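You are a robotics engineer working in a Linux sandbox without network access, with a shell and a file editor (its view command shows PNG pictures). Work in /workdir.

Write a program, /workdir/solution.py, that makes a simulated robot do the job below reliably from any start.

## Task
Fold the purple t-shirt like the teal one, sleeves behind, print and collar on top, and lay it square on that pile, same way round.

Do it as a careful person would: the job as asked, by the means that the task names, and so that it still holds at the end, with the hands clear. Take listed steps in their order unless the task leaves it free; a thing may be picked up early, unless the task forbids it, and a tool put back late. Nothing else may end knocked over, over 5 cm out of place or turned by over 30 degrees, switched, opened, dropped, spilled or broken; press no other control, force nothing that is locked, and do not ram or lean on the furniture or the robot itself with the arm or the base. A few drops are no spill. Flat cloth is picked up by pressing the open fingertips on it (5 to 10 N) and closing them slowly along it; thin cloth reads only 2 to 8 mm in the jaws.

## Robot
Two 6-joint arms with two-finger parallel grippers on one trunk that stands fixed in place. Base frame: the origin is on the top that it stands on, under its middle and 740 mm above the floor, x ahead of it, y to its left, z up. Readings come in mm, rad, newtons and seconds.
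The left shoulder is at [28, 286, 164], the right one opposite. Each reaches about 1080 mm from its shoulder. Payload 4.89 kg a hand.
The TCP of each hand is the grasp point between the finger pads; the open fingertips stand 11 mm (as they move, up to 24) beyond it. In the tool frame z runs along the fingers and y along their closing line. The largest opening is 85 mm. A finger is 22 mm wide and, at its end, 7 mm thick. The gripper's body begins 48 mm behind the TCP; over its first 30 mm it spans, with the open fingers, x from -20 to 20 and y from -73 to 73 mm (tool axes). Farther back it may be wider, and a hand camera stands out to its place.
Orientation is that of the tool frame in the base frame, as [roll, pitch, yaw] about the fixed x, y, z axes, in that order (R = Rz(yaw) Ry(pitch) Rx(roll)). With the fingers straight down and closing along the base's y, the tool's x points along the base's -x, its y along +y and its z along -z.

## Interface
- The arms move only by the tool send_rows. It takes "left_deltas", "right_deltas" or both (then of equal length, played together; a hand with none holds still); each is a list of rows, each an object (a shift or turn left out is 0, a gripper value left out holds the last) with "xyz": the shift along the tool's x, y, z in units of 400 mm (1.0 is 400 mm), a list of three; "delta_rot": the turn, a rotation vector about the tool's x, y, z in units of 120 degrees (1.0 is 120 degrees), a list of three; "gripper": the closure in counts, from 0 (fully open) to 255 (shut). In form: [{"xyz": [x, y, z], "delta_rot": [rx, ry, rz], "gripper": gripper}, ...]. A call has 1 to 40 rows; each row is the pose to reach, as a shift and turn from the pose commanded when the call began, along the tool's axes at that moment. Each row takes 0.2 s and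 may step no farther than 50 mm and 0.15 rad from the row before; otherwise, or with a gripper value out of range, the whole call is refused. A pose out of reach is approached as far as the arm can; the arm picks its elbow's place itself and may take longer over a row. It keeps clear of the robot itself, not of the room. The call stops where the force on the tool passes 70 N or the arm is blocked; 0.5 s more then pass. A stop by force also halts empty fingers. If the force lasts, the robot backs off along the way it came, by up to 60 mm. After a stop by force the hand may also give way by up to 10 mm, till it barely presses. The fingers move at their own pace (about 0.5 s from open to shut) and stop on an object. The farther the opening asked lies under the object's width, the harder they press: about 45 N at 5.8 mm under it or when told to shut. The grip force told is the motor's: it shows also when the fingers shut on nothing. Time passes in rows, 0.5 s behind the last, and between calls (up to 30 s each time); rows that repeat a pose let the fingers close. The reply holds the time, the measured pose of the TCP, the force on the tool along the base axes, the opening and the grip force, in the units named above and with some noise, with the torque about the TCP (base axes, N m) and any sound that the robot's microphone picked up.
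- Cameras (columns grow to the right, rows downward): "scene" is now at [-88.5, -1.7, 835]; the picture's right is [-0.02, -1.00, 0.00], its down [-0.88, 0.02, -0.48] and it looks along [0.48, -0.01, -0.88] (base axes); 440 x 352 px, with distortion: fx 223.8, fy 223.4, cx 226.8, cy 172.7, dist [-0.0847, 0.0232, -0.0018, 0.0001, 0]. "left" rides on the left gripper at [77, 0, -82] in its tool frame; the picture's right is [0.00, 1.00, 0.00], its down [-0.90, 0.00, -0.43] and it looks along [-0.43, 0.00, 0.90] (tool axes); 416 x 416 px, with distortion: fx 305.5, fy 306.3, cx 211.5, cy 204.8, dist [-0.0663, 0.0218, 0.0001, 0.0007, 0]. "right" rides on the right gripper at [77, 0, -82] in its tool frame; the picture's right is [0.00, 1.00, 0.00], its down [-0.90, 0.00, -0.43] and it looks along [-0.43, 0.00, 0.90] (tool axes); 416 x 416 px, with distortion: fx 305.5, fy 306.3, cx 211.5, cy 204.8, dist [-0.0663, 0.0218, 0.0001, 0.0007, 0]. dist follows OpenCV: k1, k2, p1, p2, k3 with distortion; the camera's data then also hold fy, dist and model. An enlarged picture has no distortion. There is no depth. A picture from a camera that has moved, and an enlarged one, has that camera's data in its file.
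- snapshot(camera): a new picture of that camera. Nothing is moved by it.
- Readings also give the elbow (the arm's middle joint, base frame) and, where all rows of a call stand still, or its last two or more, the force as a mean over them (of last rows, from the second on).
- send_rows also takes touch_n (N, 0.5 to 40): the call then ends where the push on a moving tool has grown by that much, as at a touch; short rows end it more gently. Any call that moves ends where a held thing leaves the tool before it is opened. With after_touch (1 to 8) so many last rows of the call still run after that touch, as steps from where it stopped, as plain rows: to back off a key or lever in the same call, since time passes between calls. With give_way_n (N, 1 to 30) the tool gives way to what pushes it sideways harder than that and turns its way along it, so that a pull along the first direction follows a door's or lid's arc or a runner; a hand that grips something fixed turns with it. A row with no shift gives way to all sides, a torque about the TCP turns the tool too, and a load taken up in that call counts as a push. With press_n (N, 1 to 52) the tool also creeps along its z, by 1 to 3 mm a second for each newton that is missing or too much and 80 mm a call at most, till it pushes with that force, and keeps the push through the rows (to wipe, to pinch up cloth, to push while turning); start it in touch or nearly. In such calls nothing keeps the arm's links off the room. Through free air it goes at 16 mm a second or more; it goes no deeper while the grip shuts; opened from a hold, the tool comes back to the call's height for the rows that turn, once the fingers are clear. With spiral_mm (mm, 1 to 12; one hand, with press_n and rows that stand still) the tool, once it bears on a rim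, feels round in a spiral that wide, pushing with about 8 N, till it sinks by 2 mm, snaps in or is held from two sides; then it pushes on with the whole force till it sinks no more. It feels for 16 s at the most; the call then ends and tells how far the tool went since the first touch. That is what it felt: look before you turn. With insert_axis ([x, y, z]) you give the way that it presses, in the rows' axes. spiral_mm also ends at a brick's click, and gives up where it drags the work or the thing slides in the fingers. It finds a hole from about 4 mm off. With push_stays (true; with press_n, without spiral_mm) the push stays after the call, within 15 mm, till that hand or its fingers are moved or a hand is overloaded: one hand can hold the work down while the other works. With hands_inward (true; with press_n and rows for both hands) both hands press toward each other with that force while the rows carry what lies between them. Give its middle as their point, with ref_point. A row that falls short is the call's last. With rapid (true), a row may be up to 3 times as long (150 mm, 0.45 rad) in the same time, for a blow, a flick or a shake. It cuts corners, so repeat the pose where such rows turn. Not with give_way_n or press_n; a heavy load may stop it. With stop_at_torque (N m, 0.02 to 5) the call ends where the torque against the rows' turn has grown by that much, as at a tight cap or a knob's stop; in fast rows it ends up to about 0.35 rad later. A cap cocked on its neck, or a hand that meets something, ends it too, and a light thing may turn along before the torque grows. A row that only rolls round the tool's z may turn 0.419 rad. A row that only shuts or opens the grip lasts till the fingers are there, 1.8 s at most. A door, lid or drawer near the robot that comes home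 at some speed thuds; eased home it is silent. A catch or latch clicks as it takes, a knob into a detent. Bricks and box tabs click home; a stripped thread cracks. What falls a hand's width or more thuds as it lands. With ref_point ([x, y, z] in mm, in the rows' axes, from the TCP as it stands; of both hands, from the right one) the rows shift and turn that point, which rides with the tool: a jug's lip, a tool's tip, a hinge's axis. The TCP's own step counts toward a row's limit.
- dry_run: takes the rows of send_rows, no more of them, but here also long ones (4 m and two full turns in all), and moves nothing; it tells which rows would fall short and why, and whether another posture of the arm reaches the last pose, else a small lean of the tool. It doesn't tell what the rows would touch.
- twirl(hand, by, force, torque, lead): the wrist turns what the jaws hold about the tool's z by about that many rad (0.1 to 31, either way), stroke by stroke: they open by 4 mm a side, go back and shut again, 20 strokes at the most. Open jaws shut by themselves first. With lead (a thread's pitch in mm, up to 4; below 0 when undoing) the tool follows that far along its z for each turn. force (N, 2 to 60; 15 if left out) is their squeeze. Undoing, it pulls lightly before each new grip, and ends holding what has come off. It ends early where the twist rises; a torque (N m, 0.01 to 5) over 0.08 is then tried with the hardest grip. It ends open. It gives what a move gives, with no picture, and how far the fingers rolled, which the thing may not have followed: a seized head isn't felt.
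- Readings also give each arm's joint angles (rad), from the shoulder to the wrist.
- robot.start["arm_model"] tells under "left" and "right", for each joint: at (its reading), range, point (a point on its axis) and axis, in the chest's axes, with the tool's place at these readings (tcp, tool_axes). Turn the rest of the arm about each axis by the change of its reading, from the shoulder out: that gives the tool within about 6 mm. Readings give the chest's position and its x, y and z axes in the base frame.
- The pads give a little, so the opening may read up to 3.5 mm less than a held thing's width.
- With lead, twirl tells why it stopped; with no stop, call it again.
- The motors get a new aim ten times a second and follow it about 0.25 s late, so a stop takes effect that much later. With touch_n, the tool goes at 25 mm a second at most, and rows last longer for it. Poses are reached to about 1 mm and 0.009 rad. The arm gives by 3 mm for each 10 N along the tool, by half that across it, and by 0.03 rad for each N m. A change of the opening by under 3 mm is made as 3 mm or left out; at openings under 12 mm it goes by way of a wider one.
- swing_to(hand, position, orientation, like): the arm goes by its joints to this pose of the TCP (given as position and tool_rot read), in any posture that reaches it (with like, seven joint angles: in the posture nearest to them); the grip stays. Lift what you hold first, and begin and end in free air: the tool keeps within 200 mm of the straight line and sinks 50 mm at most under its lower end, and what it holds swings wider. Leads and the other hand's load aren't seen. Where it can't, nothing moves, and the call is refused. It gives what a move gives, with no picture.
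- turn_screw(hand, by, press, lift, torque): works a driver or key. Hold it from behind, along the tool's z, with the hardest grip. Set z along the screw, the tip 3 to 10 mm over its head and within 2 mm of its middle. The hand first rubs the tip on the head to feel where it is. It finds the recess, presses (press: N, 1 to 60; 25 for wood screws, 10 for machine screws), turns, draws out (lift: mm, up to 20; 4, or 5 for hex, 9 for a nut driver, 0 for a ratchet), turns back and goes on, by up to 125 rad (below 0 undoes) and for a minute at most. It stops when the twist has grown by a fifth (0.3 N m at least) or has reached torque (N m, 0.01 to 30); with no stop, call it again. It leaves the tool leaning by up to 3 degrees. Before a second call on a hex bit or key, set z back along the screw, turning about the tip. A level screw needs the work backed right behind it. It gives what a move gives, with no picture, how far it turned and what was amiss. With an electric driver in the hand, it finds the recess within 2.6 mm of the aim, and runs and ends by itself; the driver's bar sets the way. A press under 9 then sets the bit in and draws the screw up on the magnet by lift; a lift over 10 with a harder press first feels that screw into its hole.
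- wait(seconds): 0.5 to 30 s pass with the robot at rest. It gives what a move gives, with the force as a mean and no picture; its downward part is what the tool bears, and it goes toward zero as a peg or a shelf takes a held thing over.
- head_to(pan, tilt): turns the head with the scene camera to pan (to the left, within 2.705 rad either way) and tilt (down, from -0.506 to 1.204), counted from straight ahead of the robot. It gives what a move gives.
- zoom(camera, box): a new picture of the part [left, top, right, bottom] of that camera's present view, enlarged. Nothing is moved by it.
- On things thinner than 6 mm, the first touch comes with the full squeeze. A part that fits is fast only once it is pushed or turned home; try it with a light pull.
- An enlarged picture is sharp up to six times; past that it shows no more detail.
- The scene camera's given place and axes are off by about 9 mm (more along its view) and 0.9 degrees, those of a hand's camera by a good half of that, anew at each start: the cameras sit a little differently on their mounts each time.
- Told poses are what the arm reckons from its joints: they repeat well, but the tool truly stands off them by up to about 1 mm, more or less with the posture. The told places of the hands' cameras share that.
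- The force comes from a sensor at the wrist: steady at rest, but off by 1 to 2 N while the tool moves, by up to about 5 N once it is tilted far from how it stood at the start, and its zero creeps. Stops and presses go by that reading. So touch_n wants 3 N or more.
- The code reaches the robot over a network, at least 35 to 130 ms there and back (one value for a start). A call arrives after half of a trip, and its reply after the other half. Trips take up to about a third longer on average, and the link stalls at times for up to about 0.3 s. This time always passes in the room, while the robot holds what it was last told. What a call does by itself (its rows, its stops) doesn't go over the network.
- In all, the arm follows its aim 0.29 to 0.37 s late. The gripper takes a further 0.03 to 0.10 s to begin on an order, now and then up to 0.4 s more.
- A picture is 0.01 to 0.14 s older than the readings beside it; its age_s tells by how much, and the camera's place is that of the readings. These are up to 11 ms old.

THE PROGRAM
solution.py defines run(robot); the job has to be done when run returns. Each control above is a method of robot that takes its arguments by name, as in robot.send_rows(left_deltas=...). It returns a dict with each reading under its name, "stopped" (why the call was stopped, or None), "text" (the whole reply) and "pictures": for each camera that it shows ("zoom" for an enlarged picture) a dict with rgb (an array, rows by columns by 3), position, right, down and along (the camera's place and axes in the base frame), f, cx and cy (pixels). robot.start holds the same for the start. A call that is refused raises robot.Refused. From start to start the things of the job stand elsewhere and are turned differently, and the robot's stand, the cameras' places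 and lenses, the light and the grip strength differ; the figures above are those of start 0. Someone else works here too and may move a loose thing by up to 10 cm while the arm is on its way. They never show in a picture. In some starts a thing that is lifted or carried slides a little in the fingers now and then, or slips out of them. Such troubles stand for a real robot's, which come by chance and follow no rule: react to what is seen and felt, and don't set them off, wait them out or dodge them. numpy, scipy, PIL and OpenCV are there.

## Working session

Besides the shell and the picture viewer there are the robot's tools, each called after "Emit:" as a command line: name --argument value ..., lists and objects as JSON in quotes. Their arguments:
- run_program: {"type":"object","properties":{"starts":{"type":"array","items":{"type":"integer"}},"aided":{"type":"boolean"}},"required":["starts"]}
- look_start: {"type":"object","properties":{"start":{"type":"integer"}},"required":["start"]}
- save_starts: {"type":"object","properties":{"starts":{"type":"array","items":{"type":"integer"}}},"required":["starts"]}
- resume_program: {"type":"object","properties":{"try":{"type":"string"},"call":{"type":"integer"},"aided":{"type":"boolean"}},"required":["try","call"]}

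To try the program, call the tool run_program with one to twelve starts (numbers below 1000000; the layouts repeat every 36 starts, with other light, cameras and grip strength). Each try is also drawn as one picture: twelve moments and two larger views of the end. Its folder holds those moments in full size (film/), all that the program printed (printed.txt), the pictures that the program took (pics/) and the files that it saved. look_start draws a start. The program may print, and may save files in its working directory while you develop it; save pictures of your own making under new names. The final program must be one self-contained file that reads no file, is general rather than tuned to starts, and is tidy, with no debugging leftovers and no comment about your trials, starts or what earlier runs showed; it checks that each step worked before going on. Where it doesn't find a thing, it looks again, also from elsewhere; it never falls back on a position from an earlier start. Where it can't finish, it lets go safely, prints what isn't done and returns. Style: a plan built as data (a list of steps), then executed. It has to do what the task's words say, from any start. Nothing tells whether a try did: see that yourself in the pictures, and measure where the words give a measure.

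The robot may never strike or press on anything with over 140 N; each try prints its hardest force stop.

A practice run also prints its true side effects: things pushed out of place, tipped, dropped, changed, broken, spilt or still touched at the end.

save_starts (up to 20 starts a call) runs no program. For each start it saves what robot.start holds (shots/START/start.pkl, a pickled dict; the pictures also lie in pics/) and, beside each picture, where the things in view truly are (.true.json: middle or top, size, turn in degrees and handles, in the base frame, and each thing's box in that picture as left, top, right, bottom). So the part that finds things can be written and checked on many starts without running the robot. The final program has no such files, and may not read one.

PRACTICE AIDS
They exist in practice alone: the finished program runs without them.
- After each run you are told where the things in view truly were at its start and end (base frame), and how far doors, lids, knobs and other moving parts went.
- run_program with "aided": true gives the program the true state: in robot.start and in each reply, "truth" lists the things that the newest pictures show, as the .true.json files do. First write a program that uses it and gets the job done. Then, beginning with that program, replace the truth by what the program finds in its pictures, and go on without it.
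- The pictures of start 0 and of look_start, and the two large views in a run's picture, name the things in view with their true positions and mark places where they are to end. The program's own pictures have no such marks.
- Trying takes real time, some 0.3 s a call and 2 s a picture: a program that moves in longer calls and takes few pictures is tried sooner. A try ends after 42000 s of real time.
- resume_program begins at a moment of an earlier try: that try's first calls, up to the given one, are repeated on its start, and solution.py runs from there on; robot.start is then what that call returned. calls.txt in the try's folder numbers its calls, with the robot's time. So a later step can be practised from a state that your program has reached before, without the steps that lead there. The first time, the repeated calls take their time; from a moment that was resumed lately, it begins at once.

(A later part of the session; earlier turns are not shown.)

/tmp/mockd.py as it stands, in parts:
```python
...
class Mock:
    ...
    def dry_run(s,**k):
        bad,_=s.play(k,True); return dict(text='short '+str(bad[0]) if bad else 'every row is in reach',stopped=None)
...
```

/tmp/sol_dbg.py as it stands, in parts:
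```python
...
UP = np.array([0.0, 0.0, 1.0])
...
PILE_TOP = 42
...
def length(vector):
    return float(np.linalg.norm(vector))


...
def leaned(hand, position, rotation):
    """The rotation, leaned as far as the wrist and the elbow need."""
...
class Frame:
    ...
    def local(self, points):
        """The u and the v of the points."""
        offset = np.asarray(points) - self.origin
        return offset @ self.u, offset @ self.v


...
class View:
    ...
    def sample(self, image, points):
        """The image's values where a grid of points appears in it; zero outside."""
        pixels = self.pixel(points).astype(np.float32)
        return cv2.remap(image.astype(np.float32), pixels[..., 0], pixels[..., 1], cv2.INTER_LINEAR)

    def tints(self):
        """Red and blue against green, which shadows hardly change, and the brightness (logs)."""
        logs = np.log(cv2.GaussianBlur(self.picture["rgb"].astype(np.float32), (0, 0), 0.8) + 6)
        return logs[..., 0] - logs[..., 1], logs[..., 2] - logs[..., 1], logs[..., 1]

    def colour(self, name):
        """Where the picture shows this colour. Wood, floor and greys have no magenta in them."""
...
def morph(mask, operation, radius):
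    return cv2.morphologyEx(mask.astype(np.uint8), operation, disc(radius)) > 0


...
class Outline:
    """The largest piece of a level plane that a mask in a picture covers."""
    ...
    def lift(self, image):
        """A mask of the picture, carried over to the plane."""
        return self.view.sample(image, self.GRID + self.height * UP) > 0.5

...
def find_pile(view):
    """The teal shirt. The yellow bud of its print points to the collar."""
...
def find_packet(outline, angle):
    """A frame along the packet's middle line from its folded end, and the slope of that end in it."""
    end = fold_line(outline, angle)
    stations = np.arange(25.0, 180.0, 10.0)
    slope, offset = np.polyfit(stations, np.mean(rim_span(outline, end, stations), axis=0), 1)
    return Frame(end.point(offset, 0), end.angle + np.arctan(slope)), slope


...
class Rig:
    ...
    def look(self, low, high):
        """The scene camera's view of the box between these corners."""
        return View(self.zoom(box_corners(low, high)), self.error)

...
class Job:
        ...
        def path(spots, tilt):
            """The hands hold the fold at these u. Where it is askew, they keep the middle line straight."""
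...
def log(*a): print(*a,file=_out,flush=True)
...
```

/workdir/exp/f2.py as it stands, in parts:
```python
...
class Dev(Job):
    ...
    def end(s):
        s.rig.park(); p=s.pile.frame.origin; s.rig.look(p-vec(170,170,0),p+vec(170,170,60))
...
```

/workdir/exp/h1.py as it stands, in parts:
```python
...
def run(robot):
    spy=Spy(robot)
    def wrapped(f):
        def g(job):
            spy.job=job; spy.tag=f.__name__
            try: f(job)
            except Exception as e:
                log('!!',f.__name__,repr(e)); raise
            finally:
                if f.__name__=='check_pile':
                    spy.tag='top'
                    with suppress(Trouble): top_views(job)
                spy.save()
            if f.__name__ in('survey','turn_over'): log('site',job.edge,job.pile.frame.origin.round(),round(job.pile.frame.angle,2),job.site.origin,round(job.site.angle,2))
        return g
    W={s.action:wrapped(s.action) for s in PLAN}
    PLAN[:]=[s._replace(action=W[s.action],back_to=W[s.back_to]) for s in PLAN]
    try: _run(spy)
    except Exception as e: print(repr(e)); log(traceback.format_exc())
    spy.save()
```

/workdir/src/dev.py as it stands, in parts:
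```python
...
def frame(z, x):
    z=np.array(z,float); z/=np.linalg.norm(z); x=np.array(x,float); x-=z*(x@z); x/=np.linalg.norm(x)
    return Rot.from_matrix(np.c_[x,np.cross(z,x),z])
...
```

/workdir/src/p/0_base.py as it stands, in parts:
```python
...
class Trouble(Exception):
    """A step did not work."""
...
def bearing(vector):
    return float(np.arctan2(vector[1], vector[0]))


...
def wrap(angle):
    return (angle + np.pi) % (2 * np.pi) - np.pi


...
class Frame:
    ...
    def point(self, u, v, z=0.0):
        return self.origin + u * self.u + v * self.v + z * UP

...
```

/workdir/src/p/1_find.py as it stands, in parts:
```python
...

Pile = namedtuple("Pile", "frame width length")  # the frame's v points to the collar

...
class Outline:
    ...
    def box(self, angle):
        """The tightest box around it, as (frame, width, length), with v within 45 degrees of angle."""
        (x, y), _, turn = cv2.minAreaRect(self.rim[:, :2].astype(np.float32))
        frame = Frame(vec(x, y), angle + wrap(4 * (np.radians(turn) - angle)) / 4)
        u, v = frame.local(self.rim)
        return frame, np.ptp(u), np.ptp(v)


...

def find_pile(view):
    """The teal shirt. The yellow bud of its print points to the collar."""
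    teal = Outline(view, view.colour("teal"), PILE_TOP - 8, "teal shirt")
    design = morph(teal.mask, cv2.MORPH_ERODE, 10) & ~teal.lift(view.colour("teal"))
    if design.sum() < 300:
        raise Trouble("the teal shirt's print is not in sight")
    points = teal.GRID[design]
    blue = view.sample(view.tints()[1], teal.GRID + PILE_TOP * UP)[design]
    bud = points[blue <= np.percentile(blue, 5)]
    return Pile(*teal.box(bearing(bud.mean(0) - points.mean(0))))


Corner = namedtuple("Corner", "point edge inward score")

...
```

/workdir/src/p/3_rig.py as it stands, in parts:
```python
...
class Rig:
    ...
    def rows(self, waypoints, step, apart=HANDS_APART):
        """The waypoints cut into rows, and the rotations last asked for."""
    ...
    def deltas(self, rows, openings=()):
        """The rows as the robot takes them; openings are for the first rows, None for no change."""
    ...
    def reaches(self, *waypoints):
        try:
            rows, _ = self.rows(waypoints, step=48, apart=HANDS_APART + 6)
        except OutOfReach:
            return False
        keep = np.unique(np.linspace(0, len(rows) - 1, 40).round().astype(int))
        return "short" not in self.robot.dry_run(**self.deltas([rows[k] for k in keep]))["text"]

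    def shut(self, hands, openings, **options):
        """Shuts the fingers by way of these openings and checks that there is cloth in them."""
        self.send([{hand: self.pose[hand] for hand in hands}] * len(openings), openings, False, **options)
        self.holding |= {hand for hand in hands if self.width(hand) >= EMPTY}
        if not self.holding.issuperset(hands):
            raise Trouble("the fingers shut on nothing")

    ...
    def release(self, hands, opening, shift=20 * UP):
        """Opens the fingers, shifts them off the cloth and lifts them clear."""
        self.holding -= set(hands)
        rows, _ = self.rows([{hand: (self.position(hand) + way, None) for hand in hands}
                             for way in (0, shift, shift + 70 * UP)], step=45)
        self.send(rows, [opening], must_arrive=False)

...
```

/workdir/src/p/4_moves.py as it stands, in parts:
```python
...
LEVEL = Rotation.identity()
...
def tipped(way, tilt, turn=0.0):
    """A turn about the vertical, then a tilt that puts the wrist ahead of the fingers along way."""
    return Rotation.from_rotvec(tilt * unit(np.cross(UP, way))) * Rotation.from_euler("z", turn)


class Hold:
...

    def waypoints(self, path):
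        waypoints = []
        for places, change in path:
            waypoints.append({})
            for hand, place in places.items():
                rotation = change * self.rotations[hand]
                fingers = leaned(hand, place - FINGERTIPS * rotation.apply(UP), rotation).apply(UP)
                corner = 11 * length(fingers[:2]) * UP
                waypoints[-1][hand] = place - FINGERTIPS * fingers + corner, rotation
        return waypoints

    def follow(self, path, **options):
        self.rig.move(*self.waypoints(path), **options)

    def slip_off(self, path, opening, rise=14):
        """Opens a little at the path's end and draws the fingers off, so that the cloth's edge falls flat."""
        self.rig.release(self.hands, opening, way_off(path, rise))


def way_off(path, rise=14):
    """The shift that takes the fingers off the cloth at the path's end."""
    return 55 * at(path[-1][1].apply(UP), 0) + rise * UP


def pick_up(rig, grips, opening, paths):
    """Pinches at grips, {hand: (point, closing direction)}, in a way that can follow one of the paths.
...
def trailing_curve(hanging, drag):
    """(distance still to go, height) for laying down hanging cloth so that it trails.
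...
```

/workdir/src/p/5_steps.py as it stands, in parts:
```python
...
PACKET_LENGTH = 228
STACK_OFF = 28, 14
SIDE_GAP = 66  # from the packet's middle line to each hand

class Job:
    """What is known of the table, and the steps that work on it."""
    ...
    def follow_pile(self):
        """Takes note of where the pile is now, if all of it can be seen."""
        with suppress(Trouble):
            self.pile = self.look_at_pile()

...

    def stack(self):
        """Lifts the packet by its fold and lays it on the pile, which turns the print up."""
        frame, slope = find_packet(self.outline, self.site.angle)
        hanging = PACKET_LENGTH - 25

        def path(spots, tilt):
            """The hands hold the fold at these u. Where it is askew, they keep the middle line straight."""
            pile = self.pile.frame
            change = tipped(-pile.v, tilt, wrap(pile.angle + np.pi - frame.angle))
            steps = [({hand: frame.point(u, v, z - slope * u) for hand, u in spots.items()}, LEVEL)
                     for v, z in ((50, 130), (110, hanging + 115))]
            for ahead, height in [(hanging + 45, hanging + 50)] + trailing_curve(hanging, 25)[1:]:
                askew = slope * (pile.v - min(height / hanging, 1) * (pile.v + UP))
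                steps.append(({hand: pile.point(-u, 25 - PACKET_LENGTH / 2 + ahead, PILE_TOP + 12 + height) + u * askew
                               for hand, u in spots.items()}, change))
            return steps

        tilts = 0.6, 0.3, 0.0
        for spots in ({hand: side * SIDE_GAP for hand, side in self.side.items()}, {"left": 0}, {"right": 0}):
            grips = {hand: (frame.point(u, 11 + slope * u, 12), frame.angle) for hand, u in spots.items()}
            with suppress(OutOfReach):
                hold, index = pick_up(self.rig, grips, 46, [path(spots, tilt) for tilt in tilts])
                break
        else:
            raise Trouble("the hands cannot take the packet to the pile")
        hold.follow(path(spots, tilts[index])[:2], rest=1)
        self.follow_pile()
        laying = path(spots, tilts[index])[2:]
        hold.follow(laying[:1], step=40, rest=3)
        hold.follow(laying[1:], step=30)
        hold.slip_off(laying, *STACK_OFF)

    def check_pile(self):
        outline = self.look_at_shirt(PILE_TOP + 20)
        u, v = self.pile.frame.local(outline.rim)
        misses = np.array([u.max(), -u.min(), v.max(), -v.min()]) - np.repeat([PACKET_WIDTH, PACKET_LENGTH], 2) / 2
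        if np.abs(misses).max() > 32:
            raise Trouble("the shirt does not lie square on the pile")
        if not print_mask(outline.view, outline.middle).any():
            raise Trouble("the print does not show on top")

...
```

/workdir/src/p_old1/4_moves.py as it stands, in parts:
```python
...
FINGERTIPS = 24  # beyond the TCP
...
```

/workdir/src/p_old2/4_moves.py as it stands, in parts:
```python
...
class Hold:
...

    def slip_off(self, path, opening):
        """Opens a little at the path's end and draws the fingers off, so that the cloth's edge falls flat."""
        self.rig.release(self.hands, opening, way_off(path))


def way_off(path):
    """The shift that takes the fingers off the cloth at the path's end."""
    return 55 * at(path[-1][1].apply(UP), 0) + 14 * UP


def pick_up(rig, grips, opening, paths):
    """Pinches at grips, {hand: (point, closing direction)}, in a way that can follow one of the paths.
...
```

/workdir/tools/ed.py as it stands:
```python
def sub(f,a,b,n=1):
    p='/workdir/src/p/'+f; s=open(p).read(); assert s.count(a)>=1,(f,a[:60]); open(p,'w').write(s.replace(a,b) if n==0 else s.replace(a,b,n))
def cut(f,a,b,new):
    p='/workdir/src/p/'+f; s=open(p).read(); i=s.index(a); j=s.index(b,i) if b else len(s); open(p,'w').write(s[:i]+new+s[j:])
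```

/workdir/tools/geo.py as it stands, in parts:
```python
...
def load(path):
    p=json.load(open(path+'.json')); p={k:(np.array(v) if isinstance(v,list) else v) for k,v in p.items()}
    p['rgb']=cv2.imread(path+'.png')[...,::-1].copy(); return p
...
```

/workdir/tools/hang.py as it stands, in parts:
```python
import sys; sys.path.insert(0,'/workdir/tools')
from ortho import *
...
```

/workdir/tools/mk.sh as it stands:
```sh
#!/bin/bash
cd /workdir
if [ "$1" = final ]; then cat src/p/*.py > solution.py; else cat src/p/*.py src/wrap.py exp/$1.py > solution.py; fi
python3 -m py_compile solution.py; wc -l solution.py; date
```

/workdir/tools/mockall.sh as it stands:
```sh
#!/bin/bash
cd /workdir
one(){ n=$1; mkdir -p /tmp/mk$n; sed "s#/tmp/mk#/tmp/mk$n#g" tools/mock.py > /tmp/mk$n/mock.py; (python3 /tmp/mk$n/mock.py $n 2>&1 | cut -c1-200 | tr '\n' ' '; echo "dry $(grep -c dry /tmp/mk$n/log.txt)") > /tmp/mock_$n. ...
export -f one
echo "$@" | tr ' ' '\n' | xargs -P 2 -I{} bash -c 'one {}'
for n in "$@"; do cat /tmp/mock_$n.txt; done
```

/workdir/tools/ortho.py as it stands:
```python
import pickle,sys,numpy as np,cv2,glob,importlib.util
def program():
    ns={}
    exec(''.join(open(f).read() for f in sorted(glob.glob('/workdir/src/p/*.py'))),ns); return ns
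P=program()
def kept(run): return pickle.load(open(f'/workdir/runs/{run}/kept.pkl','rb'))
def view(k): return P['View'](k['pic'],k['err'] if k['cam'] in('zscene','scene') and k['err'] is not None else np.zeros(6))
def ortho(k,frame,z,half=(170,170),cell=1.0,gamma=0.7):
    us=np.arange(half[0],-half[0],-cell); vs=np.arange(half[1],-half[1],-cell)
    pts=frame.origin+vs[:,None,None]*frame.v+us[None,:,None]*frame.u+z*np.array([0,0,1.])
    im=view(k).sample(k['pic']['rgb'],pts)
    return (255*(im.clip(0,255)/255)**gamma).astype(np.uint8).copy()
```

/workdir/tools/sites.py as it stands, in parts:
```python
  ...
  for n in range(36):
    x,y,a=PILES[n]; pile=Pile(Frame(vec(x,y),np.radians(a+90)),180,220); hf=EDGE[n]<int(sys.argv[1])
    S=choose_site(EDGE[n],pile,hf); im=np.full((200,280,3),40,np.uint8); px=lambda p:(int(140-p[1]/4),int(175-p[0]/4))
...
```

```bash
cd /workdir && python3 - <<'E'
import sys; sys.path.insert(0,'tools')
from ed import *
sub('3_rig.py','''shift + 70 * UP)], step=45)''','''shift + 70 * UP)], step=45, apart=0)''')
cut('4_moves.py','    def waypoints(self, path):','    def follow(','''    def waypoints(self, path):
        return [self.waypoint(places, change) for places, change in path]

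    def waypoint(self, places, change):
        """The TCPs' poses. Hands that are close together lean alike, to keep apart."""

        def lean(hand):
            rotation = change * self.rotations[hand]
            return leaned(hand, places[hand] - FINGERTIPS * rotation.apply(UP), rotation) * rotation.inv()

        if len(places) > 1 and length(places["left"] - places["right"]) < 200:
            change = max(map(lean, places), key=Rotation.magnitude) * change
        poses = {}
        for hand, place in places.items():
            rotation = change * self.rotations[hand]
            fingers = (lean(hand) * rotation).apply(UP)
            poses[hand] = place - FINGERTIPS * fingers + 11 * length(fingers[:2]) * UP, rotation
        return poses

''')
E
tools/mk.sh h1 && time tools/mockall.sh 21 18
```

```text
1320 solution.py
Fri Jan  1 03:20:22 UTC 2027
The purple t-shirt lies folded on the pile. 21 t 132 dry 0
The purple t-shirt lies folded on the pile. 18 t 143 dry 0
real	0m4.201s
user	0m7.245s
sys	0m0.630s
```

```bash
cd /workdir && time tools/mockall.sh $(seq 0 35)
```

```text
The purple t-shirt lies folded on the pile. 0 t 130 dry 4
The purple t-shirt lies folded on the pile. 1 t 130 dry 4
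The purple t-shirt lies folded on the pile. 2 t 114 dry 0
!! 3 turn_over [('IK', 'left', 17, array([653., -60., 468.]))] The purple t-shirt lies folded on the pile. 3 t 130 dry 11
The purple t-shirt lies folded on the pile. 4 t 127 dry 4
The purple t-shirt lies folded on the pile. 5 t 130 dry 4
!! 6 turn_over [('IK', 'left', 17, array([653., -59., 468.]))] The purple t-shirt lies folded on the pile. 6 t 130 dry 10
The purple t-shirt lies folded on the pile. 7 t 114 dry 0
The purple t-shirt lies folded on the pile. 8 t 127 dry 4
The purple t-shirt lies folded on the pile. 9 t 129 dry 0
The purple t-shirt lies folded on the pile. 10 t 128 dry 5
The purple t-shirt lies folded on the pile. 11 t 129 dry 0
The purple t-shirt lies folded on the pile. 12 t 115 dry 0
The purple t-shirt lies folded on the pile. 13 t 114 dry 0
The purple t-shirt lies folded on the pile. 14 t 128 dry 4
The purple t-shirt lies folded on the pile. 15 t 115 dry 0
!! 16 stack [('LIM', 'right', 3, array([434., 339., 164.]), array([ 0.88,  1.24,  0.05,  1.06,  1.33, -1.15]))] !! 16 check_pile [('LIM', 'right', 0, array([434., 339., 164.]), array([ 0.88,  1.24,  0.05,  1.06,  1.33, -1.15]))] The purple t-shirt lies folded on the pile. 16 t 133 dry 10
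The purple t-shirt lies folded on the pile. 17 t 131 dry 3
The purple t-shirt lies folded on the pile. 18 t 143 dry 0
The purple t-shirt lies folded on the pile. 19 t 132 dry 0
The purple t-shirt lies folded on the pile. 20 t 128 dry 5
The purple t-shirt lies folded on the pile. 21 t 132 dry 0
The purple t-shirt lies folded on the pile. 22 t 128 dry 13
The purple t-shirt lies folded on the pile. 23 t 128 dry 0
The purple t-shirt lies folded on the pile. 24 t 129 dry 1
The purple t-shirt lies folded on the pile. 25 t 128 dry 13
The purple t-shirt lies folded on the pile. 26 t 130 dry 0
The purple t-shirt lies folded on the pile. 27 t 128 dry 3
The purple t-shirt lies folded on the pile. 28 t 131 dry 0
The purple t-shirt lies folded on the pile. 29 t 115 dry 0
The purple t-shirt lies folded on the pile. 30 t 131 dry 0
The purple t-shirt lies folded on the pile. 31 t 129 dry 1
The purple t-shirt lies folded on the pile. 32 t 116 dry 0
The purple t-shirt lies folded on the pile. 33 t 132 dry 4
The purple t-shirt lies folded on the pile. 34 t 129 dry 0
!! 35 turn_over [('IK', 'left', 17, array([653., -68., 468.]))] The purple t-shirt lies folded on the pile. 35 t 130 dry 10
real	2m3.557s
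user	3m4.168s
sys	0m10.146s
```

```bash
cd /workdir && python3 - <<'E'
import sys; sys.path.insert(0,'tools')
from ed import *
cut('3_rig.py','        keep = np.unique(','    def shut(','''        calls = -(-len(rows) // 40)
        return all("short" not in self.robot.dry_run(**self.deltas(rows[k::calls]))["text"]
                   for k in range(calls))

''')
E
tools/mk.sh h1 && tools/mockall.sh 3 16; grep -n "stack\|check_pile" runs/016_start12/log.txt | cut -c1-150; grep -n "stack\|check_pile" runs/016_start5/log.txt | cut -c1-150; python3 tools/packs.py 016 12,5 2; ls runs/016_start12/film; tail -22 runs/016_start12/calls.txt | cut -c1-200
```

```text
1321 solution.py
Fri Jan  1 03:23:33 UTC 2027
The purple t-shirt lies folded on the pile. 3 t 130 dry 31
The purple t-shirt lies folded on the pile. 16 t 133 dry 19
47:stack send_rows 12  t 128.6 real 1816  l[212, -115, 78] w46.4 r[214, -248, 79] w46.4
48:stack send_rows 3  t 131.1 real 1851  l[212, -114, 36] w46.8 r[214, -248, 37] w46.4
49:stack send_rows 6 P t 139.5 real 2167  l[213, -116, 32] w6.0 r[215, -248, 32] w6.4
50:stack send_rows 9  t 142.1 real 2248  l[311, -114, 340] w4.4 r[315, -245, 341] w4.0
51:stack send_rows 16  t 146.4 real 2383  l[93, 323, 332] w4.0 r[48, 198, 333] w4.0
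52:stack send_rows 17  t 150.7 real 2527  l[325, 250, 81] w4.0 r[284, 126, 81] w4.0
53:stack send_rows 4  t 152.5 real 2579  l[354, 242, 164] w28.0 r[314, 116, 164] w28.0
54:check_pile send_rows 11  t 155.5 real 2592  l[561, 169, 380] w28.0 r[560, -170, 379] w28.0
62:stack send_rows 10  t 151.2 real 2002  l[337, -22, 76] w46.0 r[311, -150, 79] w45.6
63:stack send_rows 3  t 154.5 real 2059  l[337, -21, 35] w46.0 r[312, -150, 37] w45.6
64:stack send_rows 6 P t 163.0 real 2348  l[337, -22, 33] w8.0 r[312, -150, 32] w7.2
65:stack send_rows 9  t 165.6 real 2446  l[437, -47, 343] w7.6 r[404, -176, 336] w7.2
66:stack send_rows 15  t 169.7 real 2543  l[129, 272, 337] w7.2 r[158, 145, 330] w6.8
67:stack send_rows 17  t 173.9 real 2658  l[372, 332, 80] w7.2 r[398, 203, 82] w6.8
68:stack send_rows 4  t 175.6 real 2687  l[402, 339, 164] w28.0 r[427, 209, 165] w28.0
69:check_pile send_rows 11  t 179.4 real 2689  l[562, 169, 378] w28.0 r[561, -170, 380] w28.0
12 u -82.0 102.0 v -137.0 neck [-1. 70.] top 84.0 hem [[40, 36], [-4, 27]]
5 u -87.0 101.0 v -103.0 neck [  8. 101.] top 79.0 hem [[58, 97], [-38, 80]]
00_0s.png
01_7s.png
02_29s.png
03_39s.png
04_53s.png
05_64s.png
06_84s.png
07_97s.png
08_111s.png
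09_124s.png
10_151s.png
11_161s.png
74 124.5 s zoom
75 124.7 s zoom
76 124.9 s dry_run
77 125.0 s dry_run
78 125.1 s dry_run
79 125.2 s dry_run
80 128.6 s send_rows
81 131.1 s send_rows
82 139.5 s send_rows
83 142.1 s send_rows
84 142.2 s zoom
85 142.3 s zoom
86 146.4 s send_rows
87 150.7 s send_rows
88 152.5 s send_rows
89 155.5 s send_rows
90 155.6 s zoom
91 155.8 s zoom
92 155.9 s dry_run
93 158.5 s send_rows
94 158.7 s snapshot
95 161.2 s send_rows
```

View /workdir/view/b.png

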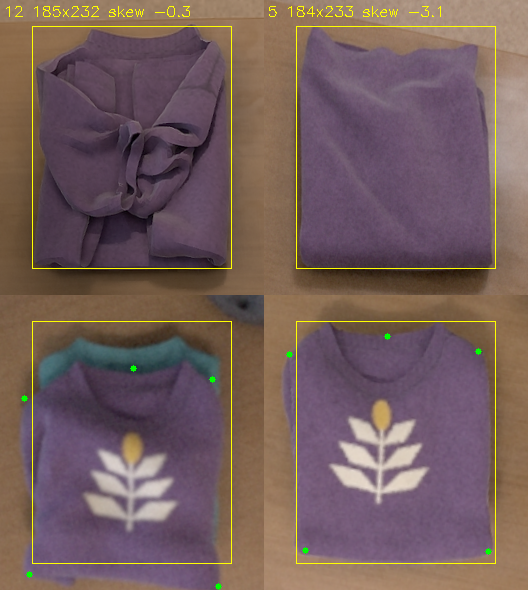

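```bash
cd /workdir && python3 -c "
import cv2,numpy as np
a=[cv2.imread('runs/016_start12/film/'+f) for f in ('10_151s.png','11_161s.png')]
print(a[0].shape)
cv2.imwrite('view/a.png',np.hstack([cv2.resize(x,None,fx=1.5,fy=1.5,interpolation=cv2.INTER_CUBIC) for x in a]))"
```

```text
(400, 640, 3)
```

View /workdir/view/a.png

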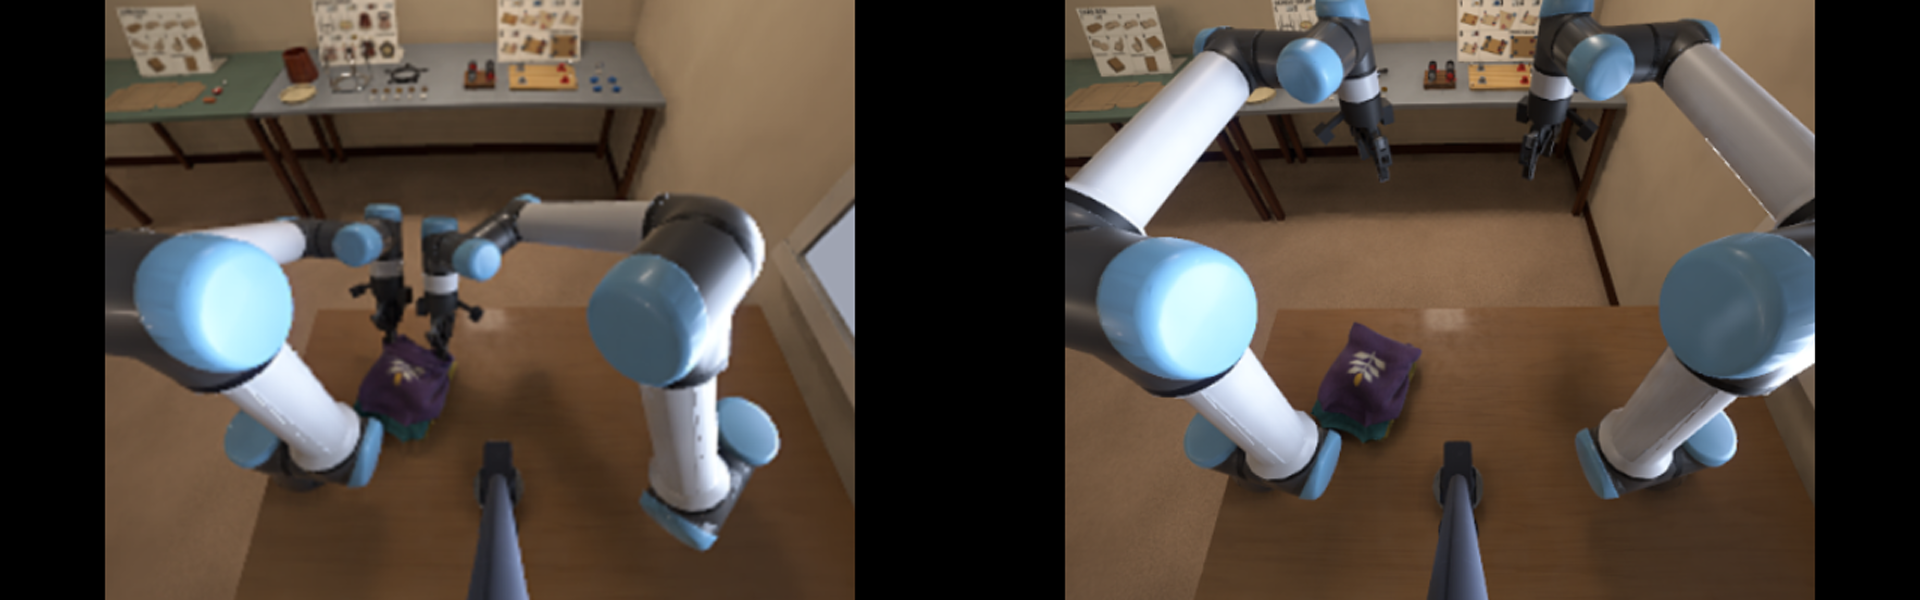

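```bash
cd /workdir && cat > /tmp/bud.py <<'E'
import sys,glob,pickle; sys.path.insert(0,'/workdir/tools')
from ortho import *
globals().update({k:v for k,v in P.items() if not k.startswith('__')})
def find_bud(view,colour,height):
    o=Outline(view,view.colour(colour),height,'x')
    design=morph(o.mask,cv2.MORPH_ERODE,10)&~o.lift(view.colour(colour))
    pts=o.GRID[design]; blue=view.sample(view.tints()[1],o.GRID+height*UP)[design]
    b=pts[blue<=np.percentile(blue,5)]
    return np.median(b,0),pts.mean(0),design.sum(),np.median(blue)-np.percentile(blue,3),np.linalg.norm(b-np.median(b,0),axis=1).mean()
for d in sorted(glob.glob('/workdir/runs/01[456]_*')):
    K=pickle.load(open(d+'/kept.pkl','rb'))
    S=[e for e in K if e['tag']=='survey']; C=[e for e in K if e['tag']=='check_pile']
    if not C: continue
    try:
        v=view(S[-1]); p=find_pile(v); b,m,n,db,sp=find_bud(v,'teal',PILE_TOP)
        T=[t for nme,t in S[-1]['things'].items() if 'teal' in nme][0]
        s=f"teal bud {np.round(p.frame.local(b))} mid {np.round(p.frame.local(m))} n{n} db{db:.2f} sp{sp:.0f}"
        if 'neck' in T: s+=f" neck {np.round(p.frame.local(T['neck']))}"
        e=C[1]; b,m,n,db,sp=find_bud(view(e),'purple',62); nk=np.array(e['truth']['neck'])
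        print(d[-12:],s,f"| purple bud {np.round(p.frame.local(b))} mid {np.round(p.frame.local(m))} n{n} db{db:.2f} sp{sp:.0f} neck {np.round(p.frame.local(nk))} z{nk[2]:.0f} bud-neck {np.round(np.subtract(p.frame.local(b),p.frame.local(nk)))}")
    except Exception as x: print(d,repr(x))
E
python3 /tmp/bud.py
```

```text
s/015_start0 teal bud [ 5. 24.] mid [  5. -14.] n2116 db0.41 sp7 | purple bud [ 7. 21.] mid [ 11. -14.] n1666 db0.67 sp6 neck [  7. 105.] z46 bud-neck [  0. -85.]
s/015_start1 teal bud [ 4. 23.] mid [  4. -14.] n2072 db0.40 sp7 | purple bud [4. 7.] mid [  4. -30.] n1776 db0.64 sp6 neck [-1. 94.] z63 bud-neck [  5. -87.]
/015_start14 teal bud [ 6. 24.] mid [  6. -14.] n2180 db0.40 sp7 | purple bud [ -2. -13.] mid [  3. -44.] n1465 db0.67 sp6 neck [ 3. 73.] z60 bud-neck [ -5. -86.]
/015_start20 teal bud [ 4. 23.] mid [  4. -14.] n2273 db0.38 sp7 | purple bud [ 7. 20.] mid [  2. -18.] n1680 db0.64 sp6 neck [ 12. 102.] z46 bud-neck [ -5. -82.]
/015_start26 teal bud [ 6. 24.] mid [  6. -14.] n2234 db0.39 sp7 | purple bud [-10.  19.] mid [ -8. -18.] n1591 db0.53 sp6 neck [-20. 106.] z50 bud-neck [ 11. -87.]
s/015_start3 teal bud [ 3. 25.] mid [  2. -13.] n2143 db0.42 sp7 | purple bud [ 1. 22.] mid [  1. -14.] n1619 db0.66 sp6 neck [ -2. 106.] z46 bud-neck [  3. -85.]
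/015_start30 teal bud [ 5. 24.] mid [  5. -14.] n1842 db0.42 sp6 | purple bud [6. 2.] mid [  4. -35.] n1805 db0.64 sp6 neck [14. 89.] z53 bud-neck [ -8. -88.]
s/015_start5 teal bud [ 4. 25.] mid [  4. -13.] n2153 db0.40 sp7 | purple bud [17. 11.] mid [ 16. -23.] n1605 db0.68 sp6 neck [16. 98.] z43 bud-neck [  0. -88.]
s/015_start6 teal bud [ 3. 24.] mid [  5. -14.] n2183 db0.40 sp7 | purple bud [-13.  10.] mid [-10. -27.] n1705 db0.68 sp6 neck [-13.  93.] z50 bud-neck [  0. -83.]
s/015_start9 teal bud [ 3. 24.] mid [  5. -13.] n2157 db0.40 sp7 | purple bud [15.  2.] mid [ 13. -33.] n1648 db0.68 sp6 neck [12. 87.] z53 bud-neck [  3. -85.]
/016_start12 teal bud [ 4. 23.] mid [  4. -14.] n2013 db0.40 sp7 | purple bud [-9. -9.] mid [ -5. -42.] n1643 db0.73 sp6 neck [-6. 70.] z43 bud-neck [ -3. -79.]
/016_start26 teal bud [ 6. 24.] mid [  6. -14.] n2223 db0.39 sp7 | purple bud [-8. 17.] mid [ -4. -16.] n1660 db0.67 sp6 neck [-11. 100.] z43 bud-neck [  3. -84.]
/016_start30 teal bud [ 5. 24.] mid [  5. -14.] n1871 db0.42 sp6 | purple bud [0. 2.] mid [ -1. -34.] n1716 db0.67 sp6 neck [-1. 89.] z58 bud-neck [  2. -87.]
s/016_start5 teal bud [ 4. 23.] mid [  4. -14.] n2162 db0.39 sp7 | purple bud [ 9. 16.] mid [ 10. -20.] n1673 db0.68 sp6 neck [ 4. 97.] z43 bud-neck [  5. -81.]
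```

```bash
cd /workdir && python3 - <<'E'
import sys; sys.path.insert(0,'tools')
from ed import *
sub('0_base.py','Pile = namedtuple("Pile", "frame width length")  # the frame\'s v points to the collar','Pile = namedtuple("Pile", "frame width length bud")  # the frame\'s v points to the collar') if 'Pile = namedtuple' in open('src/p/0_base.py').read() else sub('1_find.py','Pile = namedtuple("Pile", "frame width length")','Pile = namedtuple("Pile", "frame width length bud")')
cut('1_find.py','def find_pile(view):','Corner = ','''def find_print(view, colour, height):
    """The middle of a folded shirt's print and the yellow bud at the print's collar end."""
    shirt = Outline(view, view.colour(colour), height, f"{colour} shirt")
    design = morph(shirt.mask, cv2.MORPH_ERODE, 10) & ~shirt.lift(view.colour(colour))
    if design.sum() > 300:
        points = shirt.GRID[design]
        blue = view.sample(view.tints()[1], shirt.GRID + height * UP)[design]
        bud = points[blue <= np.percentile(blue, 5)]
        if np.median(np.linalg.norm(bud - np.median(bud, axis=0), axis=1)) < 12:
            return points.mean(0), np.median(bud, axis=0)
    raise Trouble(f"the {colour} shirt's print is not in sight")


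def find_pile(view):
    middle, bud = find_print(view, "teal", PILE_TOP)
    teal = Outline(view, view.colour("teal"), PILE_TOP - 8, "teal shirt")
    return Pile(*teal.box(bearing(bud - middle)), bud)


''')
cut('5_steps.py','    def stack(self):','    def check_pile(','''    def stack(self):
        """Lifts the packet by its fold and lays it on the pile, which turns the print up."""
        frame, slope = find_packet(self.outline, self.site.angle)
        gripped = 44 if self.hem_first else 24  # how much of the packet stays above the fingertips
        hanging = PACKET_LENGTH - gripped

        def path(spots, tilt, pull=LAST_PULL, sideways=0.0):
            """The hands hold the fold at these u. Where it is askew, they keep the middle line straight."""
            pile = self.pile.frame
            change = tipped(-pile.v, tilt, wrap(pile.angle + np.pi - frame.angle))
            steps = [({hand: frame.point(u, v, z - slope * u) for hand, u in spots.items()}, LEVEL)
                     for v, z in ((50, 130), (110, hanging + 115))]
            curve = [(hanging + 28, hanging + 50)] + trailing_curve(hanging, 10)[1:-1] + [(-pull, 0)]
            for ahead, height in curve:
                askew = slope * (pile.v - min(height / hanging, 1) * (pile.v + UP))
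                middle = pile.point(0 if height else sideways, LAST_PULL + gripped - PACKET_LENGTH / 2 + ahead,
                                    PILE_TOP + 12 + height)
                steps.append(({hand: middle + u * (askew - pile.u) for hand, u in spots.items()}, change))
            return steps

        tilts = 0.6, 0.3, 0.0
        for spots in ({hand: side * SIDE_GAP for hand, side in self.side.items()}, {"left": 0}, {"right": 0}):
            grips = {hand: (frame.point(u, 11 + slope * u, 12), frame.angle) for hand, u in spots.items()}
            with suppress(OutOfReach):
                hold, index = pick_up(self.rig, grips, 46, [path(spots, tilt) for tilt in tilts])
                break
        else:
            raise Trouble("the hands cannot take the packet to the pile")
        hold.follow(path(spots, tilts[index])[:2], rest=1)
        self.follow_pile()
        laying = path(spots, tilts[index])[2:]
        hold.follow(laying[:1], step=40, rest=3)
        hold.follow(laying[1:-1], step=30)
        laying = path(spots, tilts[index], *self.last_pull())
        with suppress(Trouble):
            hold.follow(laying[-1:], step=15)
        hold.slip_off(laying, 28)

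    def last_pull(self):
        """How far the packet has to be drawn on and sideways for its print to lie over the teal one's."""
        pile = self.pile.frame
        with suppress(Trouble):
            view = self.rig.look(pile.origin - 170, pile.origin + 170)
            u, v = pile.local(find_print(view, "purple", PILE_TOP + 20)[1])
            pull = v - pile.local(self.pile.bud)[1] + 6
            if abs(u) < 35 and abs(pull - LAST_PULL) < 45:
                return max(pull, -4), np.clip(-u, -12, 12)
        return LAST_PULL, 0.0

''')
sub('5_steps.py','STACK_OFF = 28, 14\n','LAST_PULL = 18  # the packet is laid this far beyond its place, then drawn into it\n')
sub('4_moves.py','''    def slip_off(self, path, opening, rise=14):''','''    def slip_off(self, path, opening):''')
sub('4_moves.py','way_off(path, rise))','way_off(path))')
sub('4_moves.py','def way_off(path, rise=14):','def way_off(path):')
sub('4_moves.py',' + rise * UP\n\n\ndef pick_up',' + 14 * UP\n\n\ndef pick_up')
s=open('exp/h1.py').read()
s=s.replace("    W={s.action","""    lp=Job.last_pull
    def last_pull(job):
        r=lp(job); log('PULL',np.round(r,1)); return r
    Job.last_pull=last_pull
    W={s.action""")
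open('exp/h1.py','w').write(s)
E
grep -n "Pile(" src/p/*.py tools/*.py | cut -c1-140; sed -i 's/,180,220)/,180,220,None)/' tools/sites.py; tools/mk.sh h1 && tools/mockall.sh 2 12 18 33; grep PULL /tmp/mk{2,12,18,33}/log.txt
```

```text
src/p/1_find.py:88:    return Pile(*teal.box(bearing(bud - middle)), bud)
tools/sites.py:10:    x,y,a=PILES[n]; pile=Pile(Frame(vec(x,y),np.radians(a+90)),180,220); hf=EDGE[n]<int(sys.argv[1])
1349 solution.py
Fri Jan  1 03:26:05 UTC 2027
The purple t-shirt lies folded on the pile. 2 t 115 dry 0
The purple t-shirt lies folded on the pile. 12 t 116 dry 0
The purple t-shirt lies folded on the pile. 18 t 143 dry 0
The purple t-shirt lies folded on the pile. 33 t 133 dry 4
/tmp/mk2/log.txt:PULL [18.  0.]
/tmp/mk12/log.txt:PULL [18.  0.]
/tmp/mk18/log.txt:PULL [18.  0.]
/tmp/mk33/log.txt:PULL [18.  0.]
```

Emit:
run_program --starts '[38,43,48,49,51,65,68,54,57,69,52,71]' --aided true

```text
start 38: the program ran to its end; ended at 294 s after 203 calls; force stops 0; side effects: none; picture: runs/018_start38/film.png
truly, at the start (base frame, mm): purple t-shirt middle [257.0, -36.0, 24.0], its own corners (two of the hem, then the upper outer ends) [[288.0, -38.0, 1.0], [270.0, -20.0, 1.0], [203.0, -45.0, 1.0], [295.0, 37.0, 7.0]], the middle of its top edge [240.0, -95.0, 10.0], 23% lying open
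truly, at the end (base frame, mm): purple t-shirt middle [228.0, -113.0, 16.0], its own corners (two of the hem, then the upper outer ends) [[332.0, -17.0, 15.0], [286.0, 19.0, 4.0], [221.0, 12.0, 1.0], [207.0, -338.0, 11.0]], the middle of its top edge [235.0, -129.0, 4.0], 44% lying open
Could not see it lie square, print up: the shirt does not lie square on the pile.
Could not hang the shirt from one hand: the fingers shut on nothing.
Could not see the hem lie flat: the hem does not lie flat.
Not done: see the hem lie flat; turn it onto its face; see it lie spread; fold in the left side; see the left side folded; fold in the right side; see both sides folded; fold up the hem; see the packet's size; lay it on the pile; see it lie square, print up.

start 43: the program ran to its end; ended at 174 s after 99 calls; force stops 0; side effects: none; picture: runs/018_start43/film.png
truly, at the start (base frame, mm): purple t-shirt middle [233.0, -93.0, 24.0], its own corners (two of the hem, then the upper outer ends) [[260.0, -79.0, 1.0], [236.0, -72.0, 1.0], [190.0, -126.0, 1.0], [231.0, -10.0, 7.0]], the middle of its top edge [246.0, -152.0, 10.0], 23% lying open; folded teal t-shirt middle [202.0, 119.0, 31.0], turned 83.0 degrees; folded yellow t-shirt middle [204.0, 122.0, 10.0], turned 80.0 degrees
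truly, at the end (base frame, mm): purple t-shirt middle [232.0, -98.0, 22.0], its own corners (two of the hem, then the upper outer ends) [[167.0, -8.0, 2.0], [213.0, 115.0, 45.0], [385.0, 16.0, 1.0], [205.0, -336.0, 2.0]], the middle of its top edge [303.0, -227.0, 2.0], 45% lying open
Could not see the hem lie flat: the hem does not lie flat.
Could not see the hem lie flat: the hem does not lie flat.
Could not see the hem lie flat: the hem does not lie flat.
Not done: see the hem lie flat; turn it onto its face; see it lie spread; fold in the left side; see the left side folded; fold in the right side; see both sides folded; fold up the hem; see the packet's size; lay it on the pile; see it lie square, print up.

start 48: the program ran to its end; ended at 163 s after 97 calls; force stops 0; side effects: none; picture: runs/018_start48/film.png
truly, at the start (base frame, mm): purple t-shirt middle [270.0, -157.0, 24.0], its own corners (two of the hem, then the upper outer ends) [[299.0, -148.0, 1.0], [276.0, -137.0, 1.0], [222.0, -182.0, 1.0], [282.0, -75.0, 7.0]], the middle of its top edge [272.0, -217.0, 10.0], 23% lying open; folded teal t-shirt middle [207.0, 218.0, 31.0], turned 71.0 degrees; folded yellow t-shirt middle [209.0, 212.0, 10.0], turned 69.0 degrees
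truly, at the end (base frame, mm): purple t-shirt middle [206.0, 208.0, 59.0], its own corners (two of the hem, then the upper outer ends) [[154.0, 197.0, 43.0], [153.0, 268.0, 44.0], [234.0, 204.0, 43.0], [204.0, 187.0, 46.0]], the middle of its top edge [140.0, 245.0, 43.0], 25% lying open
The purple t-shirt lies folded on the pile.

start 49: the program ran to its end; ended at 169 s after 193 calls; force stops 0; side effects: none; picture: runs/018_start49/film.png
truly, at the start (base frame, mm): purple t-shirt middle [236.0, -50.0, 24.0], its own corners (two of the hem, then the upper outer ends) [[262.0, -34.0, 1.0], [237.0, -29.0, 1.0], [197.0, -88.0, 1.0], [225.0, 32.0, 7.0]], the middle of its top edge [256.0, -107.0, 10.0], 23% lying open
truly, at the end (base frame, mm): purple t-shirt middle [233.0, 213.0, 58.0], its own corners (two of the hem, then the upper outer ends) [[159.0, 194.0, 43.0], [159.0, 213.0, 48.0], [233.0, 230.0, 43.0], [268.0, 233.0, 43.0]], the middle of its top edge [98.0, 203.0, 46.0], 24% lying open
The purple t-shirt lies folded on the pile.

start 51: the program ran to its end; ended at 150 s after 99 calls; force stops 0; side effects: none; picture: runs/018_start51/film.png
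truly, at the start (base frame, mm): purple t-shirt middle [229.0, -34.0, 24.0], its own corners (two of the hem, then the upper outer ends) [[259.0, -28.0, 1.0], [237.0, -15.0, 1.0], [179.0, -56.0, 1.0], [248.0, 46.0, 7.0]], the middle of its top edge [227.0, -95.0, 10.0], 23% lying open; folded teal t-shirt middle [210.0, 234.0, 31.0], turned 87.0 degrees; folded yellow t-shirt middle [212.0, 234.0, 10.0], turned 84.0 degrees
truly, at the end (base frame, mm): purple t-shirt middle [219.0, 237.0, 57.0], its own corners (two of the hem, then the upper outer ends) [[144.0, 240.0, 43.0], [143.0, 279.0, 43.0], [248.0, 236.0, 43.0], [242.0, 179.0, 42.0]], the middle of its top edge [103.0, 272.0, 43.0], 25% lying open
The purple t-shirt lies folded on the pile.

start 65: the program ran to its end; ended at 159 s after 98 calls; force stops 0; side effects: none; picture: runs/018_start65/film.png
truly, at the start (base frame, mm): purple t-shirt middle [156.0, -90.0, 24.0], its own corners (two of the hem, then the upper outer ends) [[185.0, -80.0, 1.0], [162.0, -70.0, 1.0], [110.0, -118.0, 1.0], [164.0, -8.0, 7.0]], the middle of its top edge [162.0, -151.0, 10.0], 23% lying open; folded teal t-shirt middle [241.0, 245.0, 31.0], turned 91.0 degrees; folded yellow t-shirt middle [243.0, 242.0, 10.0], turned 89.0 degrees
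truly, at the end (base frame, mm): purple t-shirt middle [240.0, 241.0, 57.0], its own corners (two of the hem, then the upper outer ends) [[162.0, 240.0, 43.0], [175.0, 275.0, 50.0], [255.0, 294.0, 42.0], [232.0, 222.0, 43.0]], the middle of its top edge [129.0, 261.0, 43.0], 25% lying open
The purple t-shirt lies folded on the pile.

start 68: the program ran to its end; ended at 258 s after 156 calls; force stops 0; side effects: none; picture: runs/018_start68/film.png
truly, at the start (base frame, mm): purple t-shirt middle [179.0, -66.0, 24.0], its own corners (two of the hem, then the upper outer ends) [[206.0, -53.0, 1.0], [182.0, -46.0, 1.0], [136.0, -99.0, 1.0], [178.0, 16.0, 7.0]], the middle of its top edge [191.0, -126.0, 10.0], 23% lying open
truly, at the end (base frame, mm): purple t-shirt middle [185.0, -60.0, 14.0], its own corners (two of the hem, then the upper outer ends) [[173.0, -98.0, 27.0], [219.0, -286.0, 6.0], [218.0, -176.0, 1.0], [198.0, 161.0, 9.0]], the middle of its top edge [155.0, 60.0, 2.0], 43% lying open
Could not see the hem lie flat: the hem does not lie flat.
Could not see the hem lie flat: the hem does not lie flat.
Could not see the hem lie flat: the hem does not lie flat.
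Not done: see the hem lie flat; turn it onto its face; see it lie spread; fold in the left side; see the left side folded; fold in the right side; see both sides folded; fold up the hem; see the packet's size; lay it on the pile; see it lie square, print up.

start 54: the program ran to its end; ended at 202 s after 125 calls; force stops 0; side effects: none; picture: runs/018_start54/film.png
truly, at the start (base frame, mm): purple t-shirt middle [121.0, 156.0, 24.0], its own corners (two of the hem, then the upper outer ends) [[97.0, 137.0, 1.0], [122.0, 135.0, 1.0], [156.0, 197.0, 1.0], [140.0, 75.0, 7.0]], the middle of its top edge [96.0, 211.0, 10.0], 23% lying open; folded teal t-shirt middle [269.0, -277.0, 31.0], turned -121.0 degrees
truly, at the end (base frame, mm): purple t-shirt middle [257.0, -271.0, 56.0], its own corners (two of the hem, then the upper outer ends) [[378.0, -268.0, 58.0], [323.0, -381.0, 49.0], [310.0, -295.0, 52.0], [245.0, -305.0, 58.0]], the middle of its top edge [351.0, -329.0, 52.0], 29% lying open
The purple t-shirt lies folded on the pile.

start 57: the program ran to its end; ended at 189 s after 113 calls; force stops 0; side effects: none; picture: runs/018_start57/film.png
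truly, at the start (base frame, mm): purple t-shirt middle [131.0, 156.0, 24.0], its own corners (two of the hem, then the upper outer ends) [[106.0, 138.0, 1.0], [131.0, 136.0, 1.0], [167.0, 196.0, 1.0], [146.0, 75.0, 7.0]], the middle of its top edge [108.0, 213.0, 10.0], 24% lying open; folded teal t-shirt middle [250.0, -232.0, 31.0], turned -107.0 degrees
truly, at the end (base frame, mm): purple t-shirt middle [514.0, 15.0, 17.0], its own corners (two of the hem, then the upper outer ends) [[584.0, 173.0, 10.0], [514.0, -59.0, 46.0], [555.0, -230.0, 2.0], [523.0, 208.0, 1.0]], the middle of its top edge [554.0, -38.0, 2.0], 33% lying open
Could not see it lie spread: the shirt does not lie spread out.
Could not hang the shirt from one hand: something is in the fingers' way.
Could not see the hem lie flat: the hem does not lie flat.
Not done: see the hem lie flat; turn it onto its face; see it lie spread; fold in the left side; see the left side folded; fold in the right side; see both sides folded; fold up the hem; see the packet's size; lay it on the pile; see it lie square, print up.

start 69: the program ran to its end; ended at 197 s after 111 calls; force stops 0; side effects: none; picture: runs/018_start69/film.png
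truly, at the start (base frame, mm): purple t-shirt middle [262.0, -8.0, 24.0], its own corners (two of the hem, then the upper outer ends) [[293.0, -5.0, 1.0], [273.0, 10.0, 1.0], [210.0, -22.0, 1.0], [292.0, 69.0, 7.0]], the middle of its top edge [252.0, -67.0, 10.0], 23% lying open; folded teal t-shirt middle [324.0, 418.0, 31.0], turned 88.0 degrees; folded yellow t-shirt middle [326.0, 418.0, 10.0], turned 85.0 degrees
truly, at the end (base frame, mm): purple t-shirt middle [334.0, 417.0, 59.0], its own corners (two of the hem, then the upper outer ends) [[242.0, 393.0, 44.0], [261.0, 454.0, 51.0], [294.0, 393.0, 64.0], [287.0, 443.0, 69.0]], the middle of its top edge [216.0, 433.0, 43.0], 26% lying open
The purple t-shirt lies folded on the pile.

start 52: the program ran to its end; ended at 207 s after 126 calls; force stops 0; side effects: none; picture: runs/018_start52/film.png
truly, at the start (base frame, mm): purple t-shirt middle [245.0, 20.0, 24.0], its own corners (two of the hem, then the upper outer ends) [[275.0, 15.0, 1.0], [259.0, 35.0, 1.0], [190.0, 18.0, 1.0], [291.0, 88.0, 7.0]], the middle of its top edge [221.0, -36.0, 10.0], 24% lying open; folded teal t-shirt middle [303.0, 352.0, 31.0], turned 116.0 degrees; folded yellow t-shirt middle [307.0, 352.0, 10.0], turned 113.0 degrees
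truly, at the end (base frame, mm): purple t-shirt middle [319.0, 355.0, 58.0], its own corners (two of the hem, then the upper outer ends) [[252.0, 284.0, 48.0], [227.0, 348.0, 48.0], [294.0, 312.0, 59.0], [299.0, 365.0, 48.0]], the middle of its top edge [205.0, 316.0, 43.0], 25% lying open
The purple t-shirt lies folded on the pile.

start 71: the program ran to its end; ended at 299 s after 244 calls; force stops 0; side effects: none; picture: runs/018_start71/film.png
truly, at the start (base frame, mm): purple t-shirt middle [247.0, -79.0, 24.0], its own corners (two of the hem, then the upper outer ends) [[278.0, -78.0, 1.0], [259.0, -62.0, 1.0], [194.0, -91.0, 1.0], [280.0, -3.0, 7.0]], the middle of its top edge [234.0, -138.0, 10.0], 23% lying open; folded teal t-shirt middle [230.0, 201.0, 31.0], turned 74.0 degrees; folded yellow t-shirt middle [232.0, 197.0, 10.0], turned 71.0 degrees
truly, at the end (base frame, mm): purple t-shirt middle [315.0, -123.0, 5.0], its own corners (two of the hem, then the upper outer ends) [[131.0, 85.0, 8.0], [57.0, -218.0, 10.0], [410.0, -308.0, 14.0], [492.0, 36.0, 7.0]], the middle of its top edge [506.0, -168.0, 1.0], 93% lying open
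Could not see it lie spread: the shirt lies face up, so the hands have to swap sleeves.
Could not see the hem lie flat: the hem does not lie flat.
Could not see it lie spread: the shirt lies face up, so the hands have to swap sleeves.
Not done: see it lie spread; fold in the left side; see the left side folded; fold in the right side; see both sides folded; fold up the hem; see the packet's size; lay it on the pile; see it lie square, print up.
```

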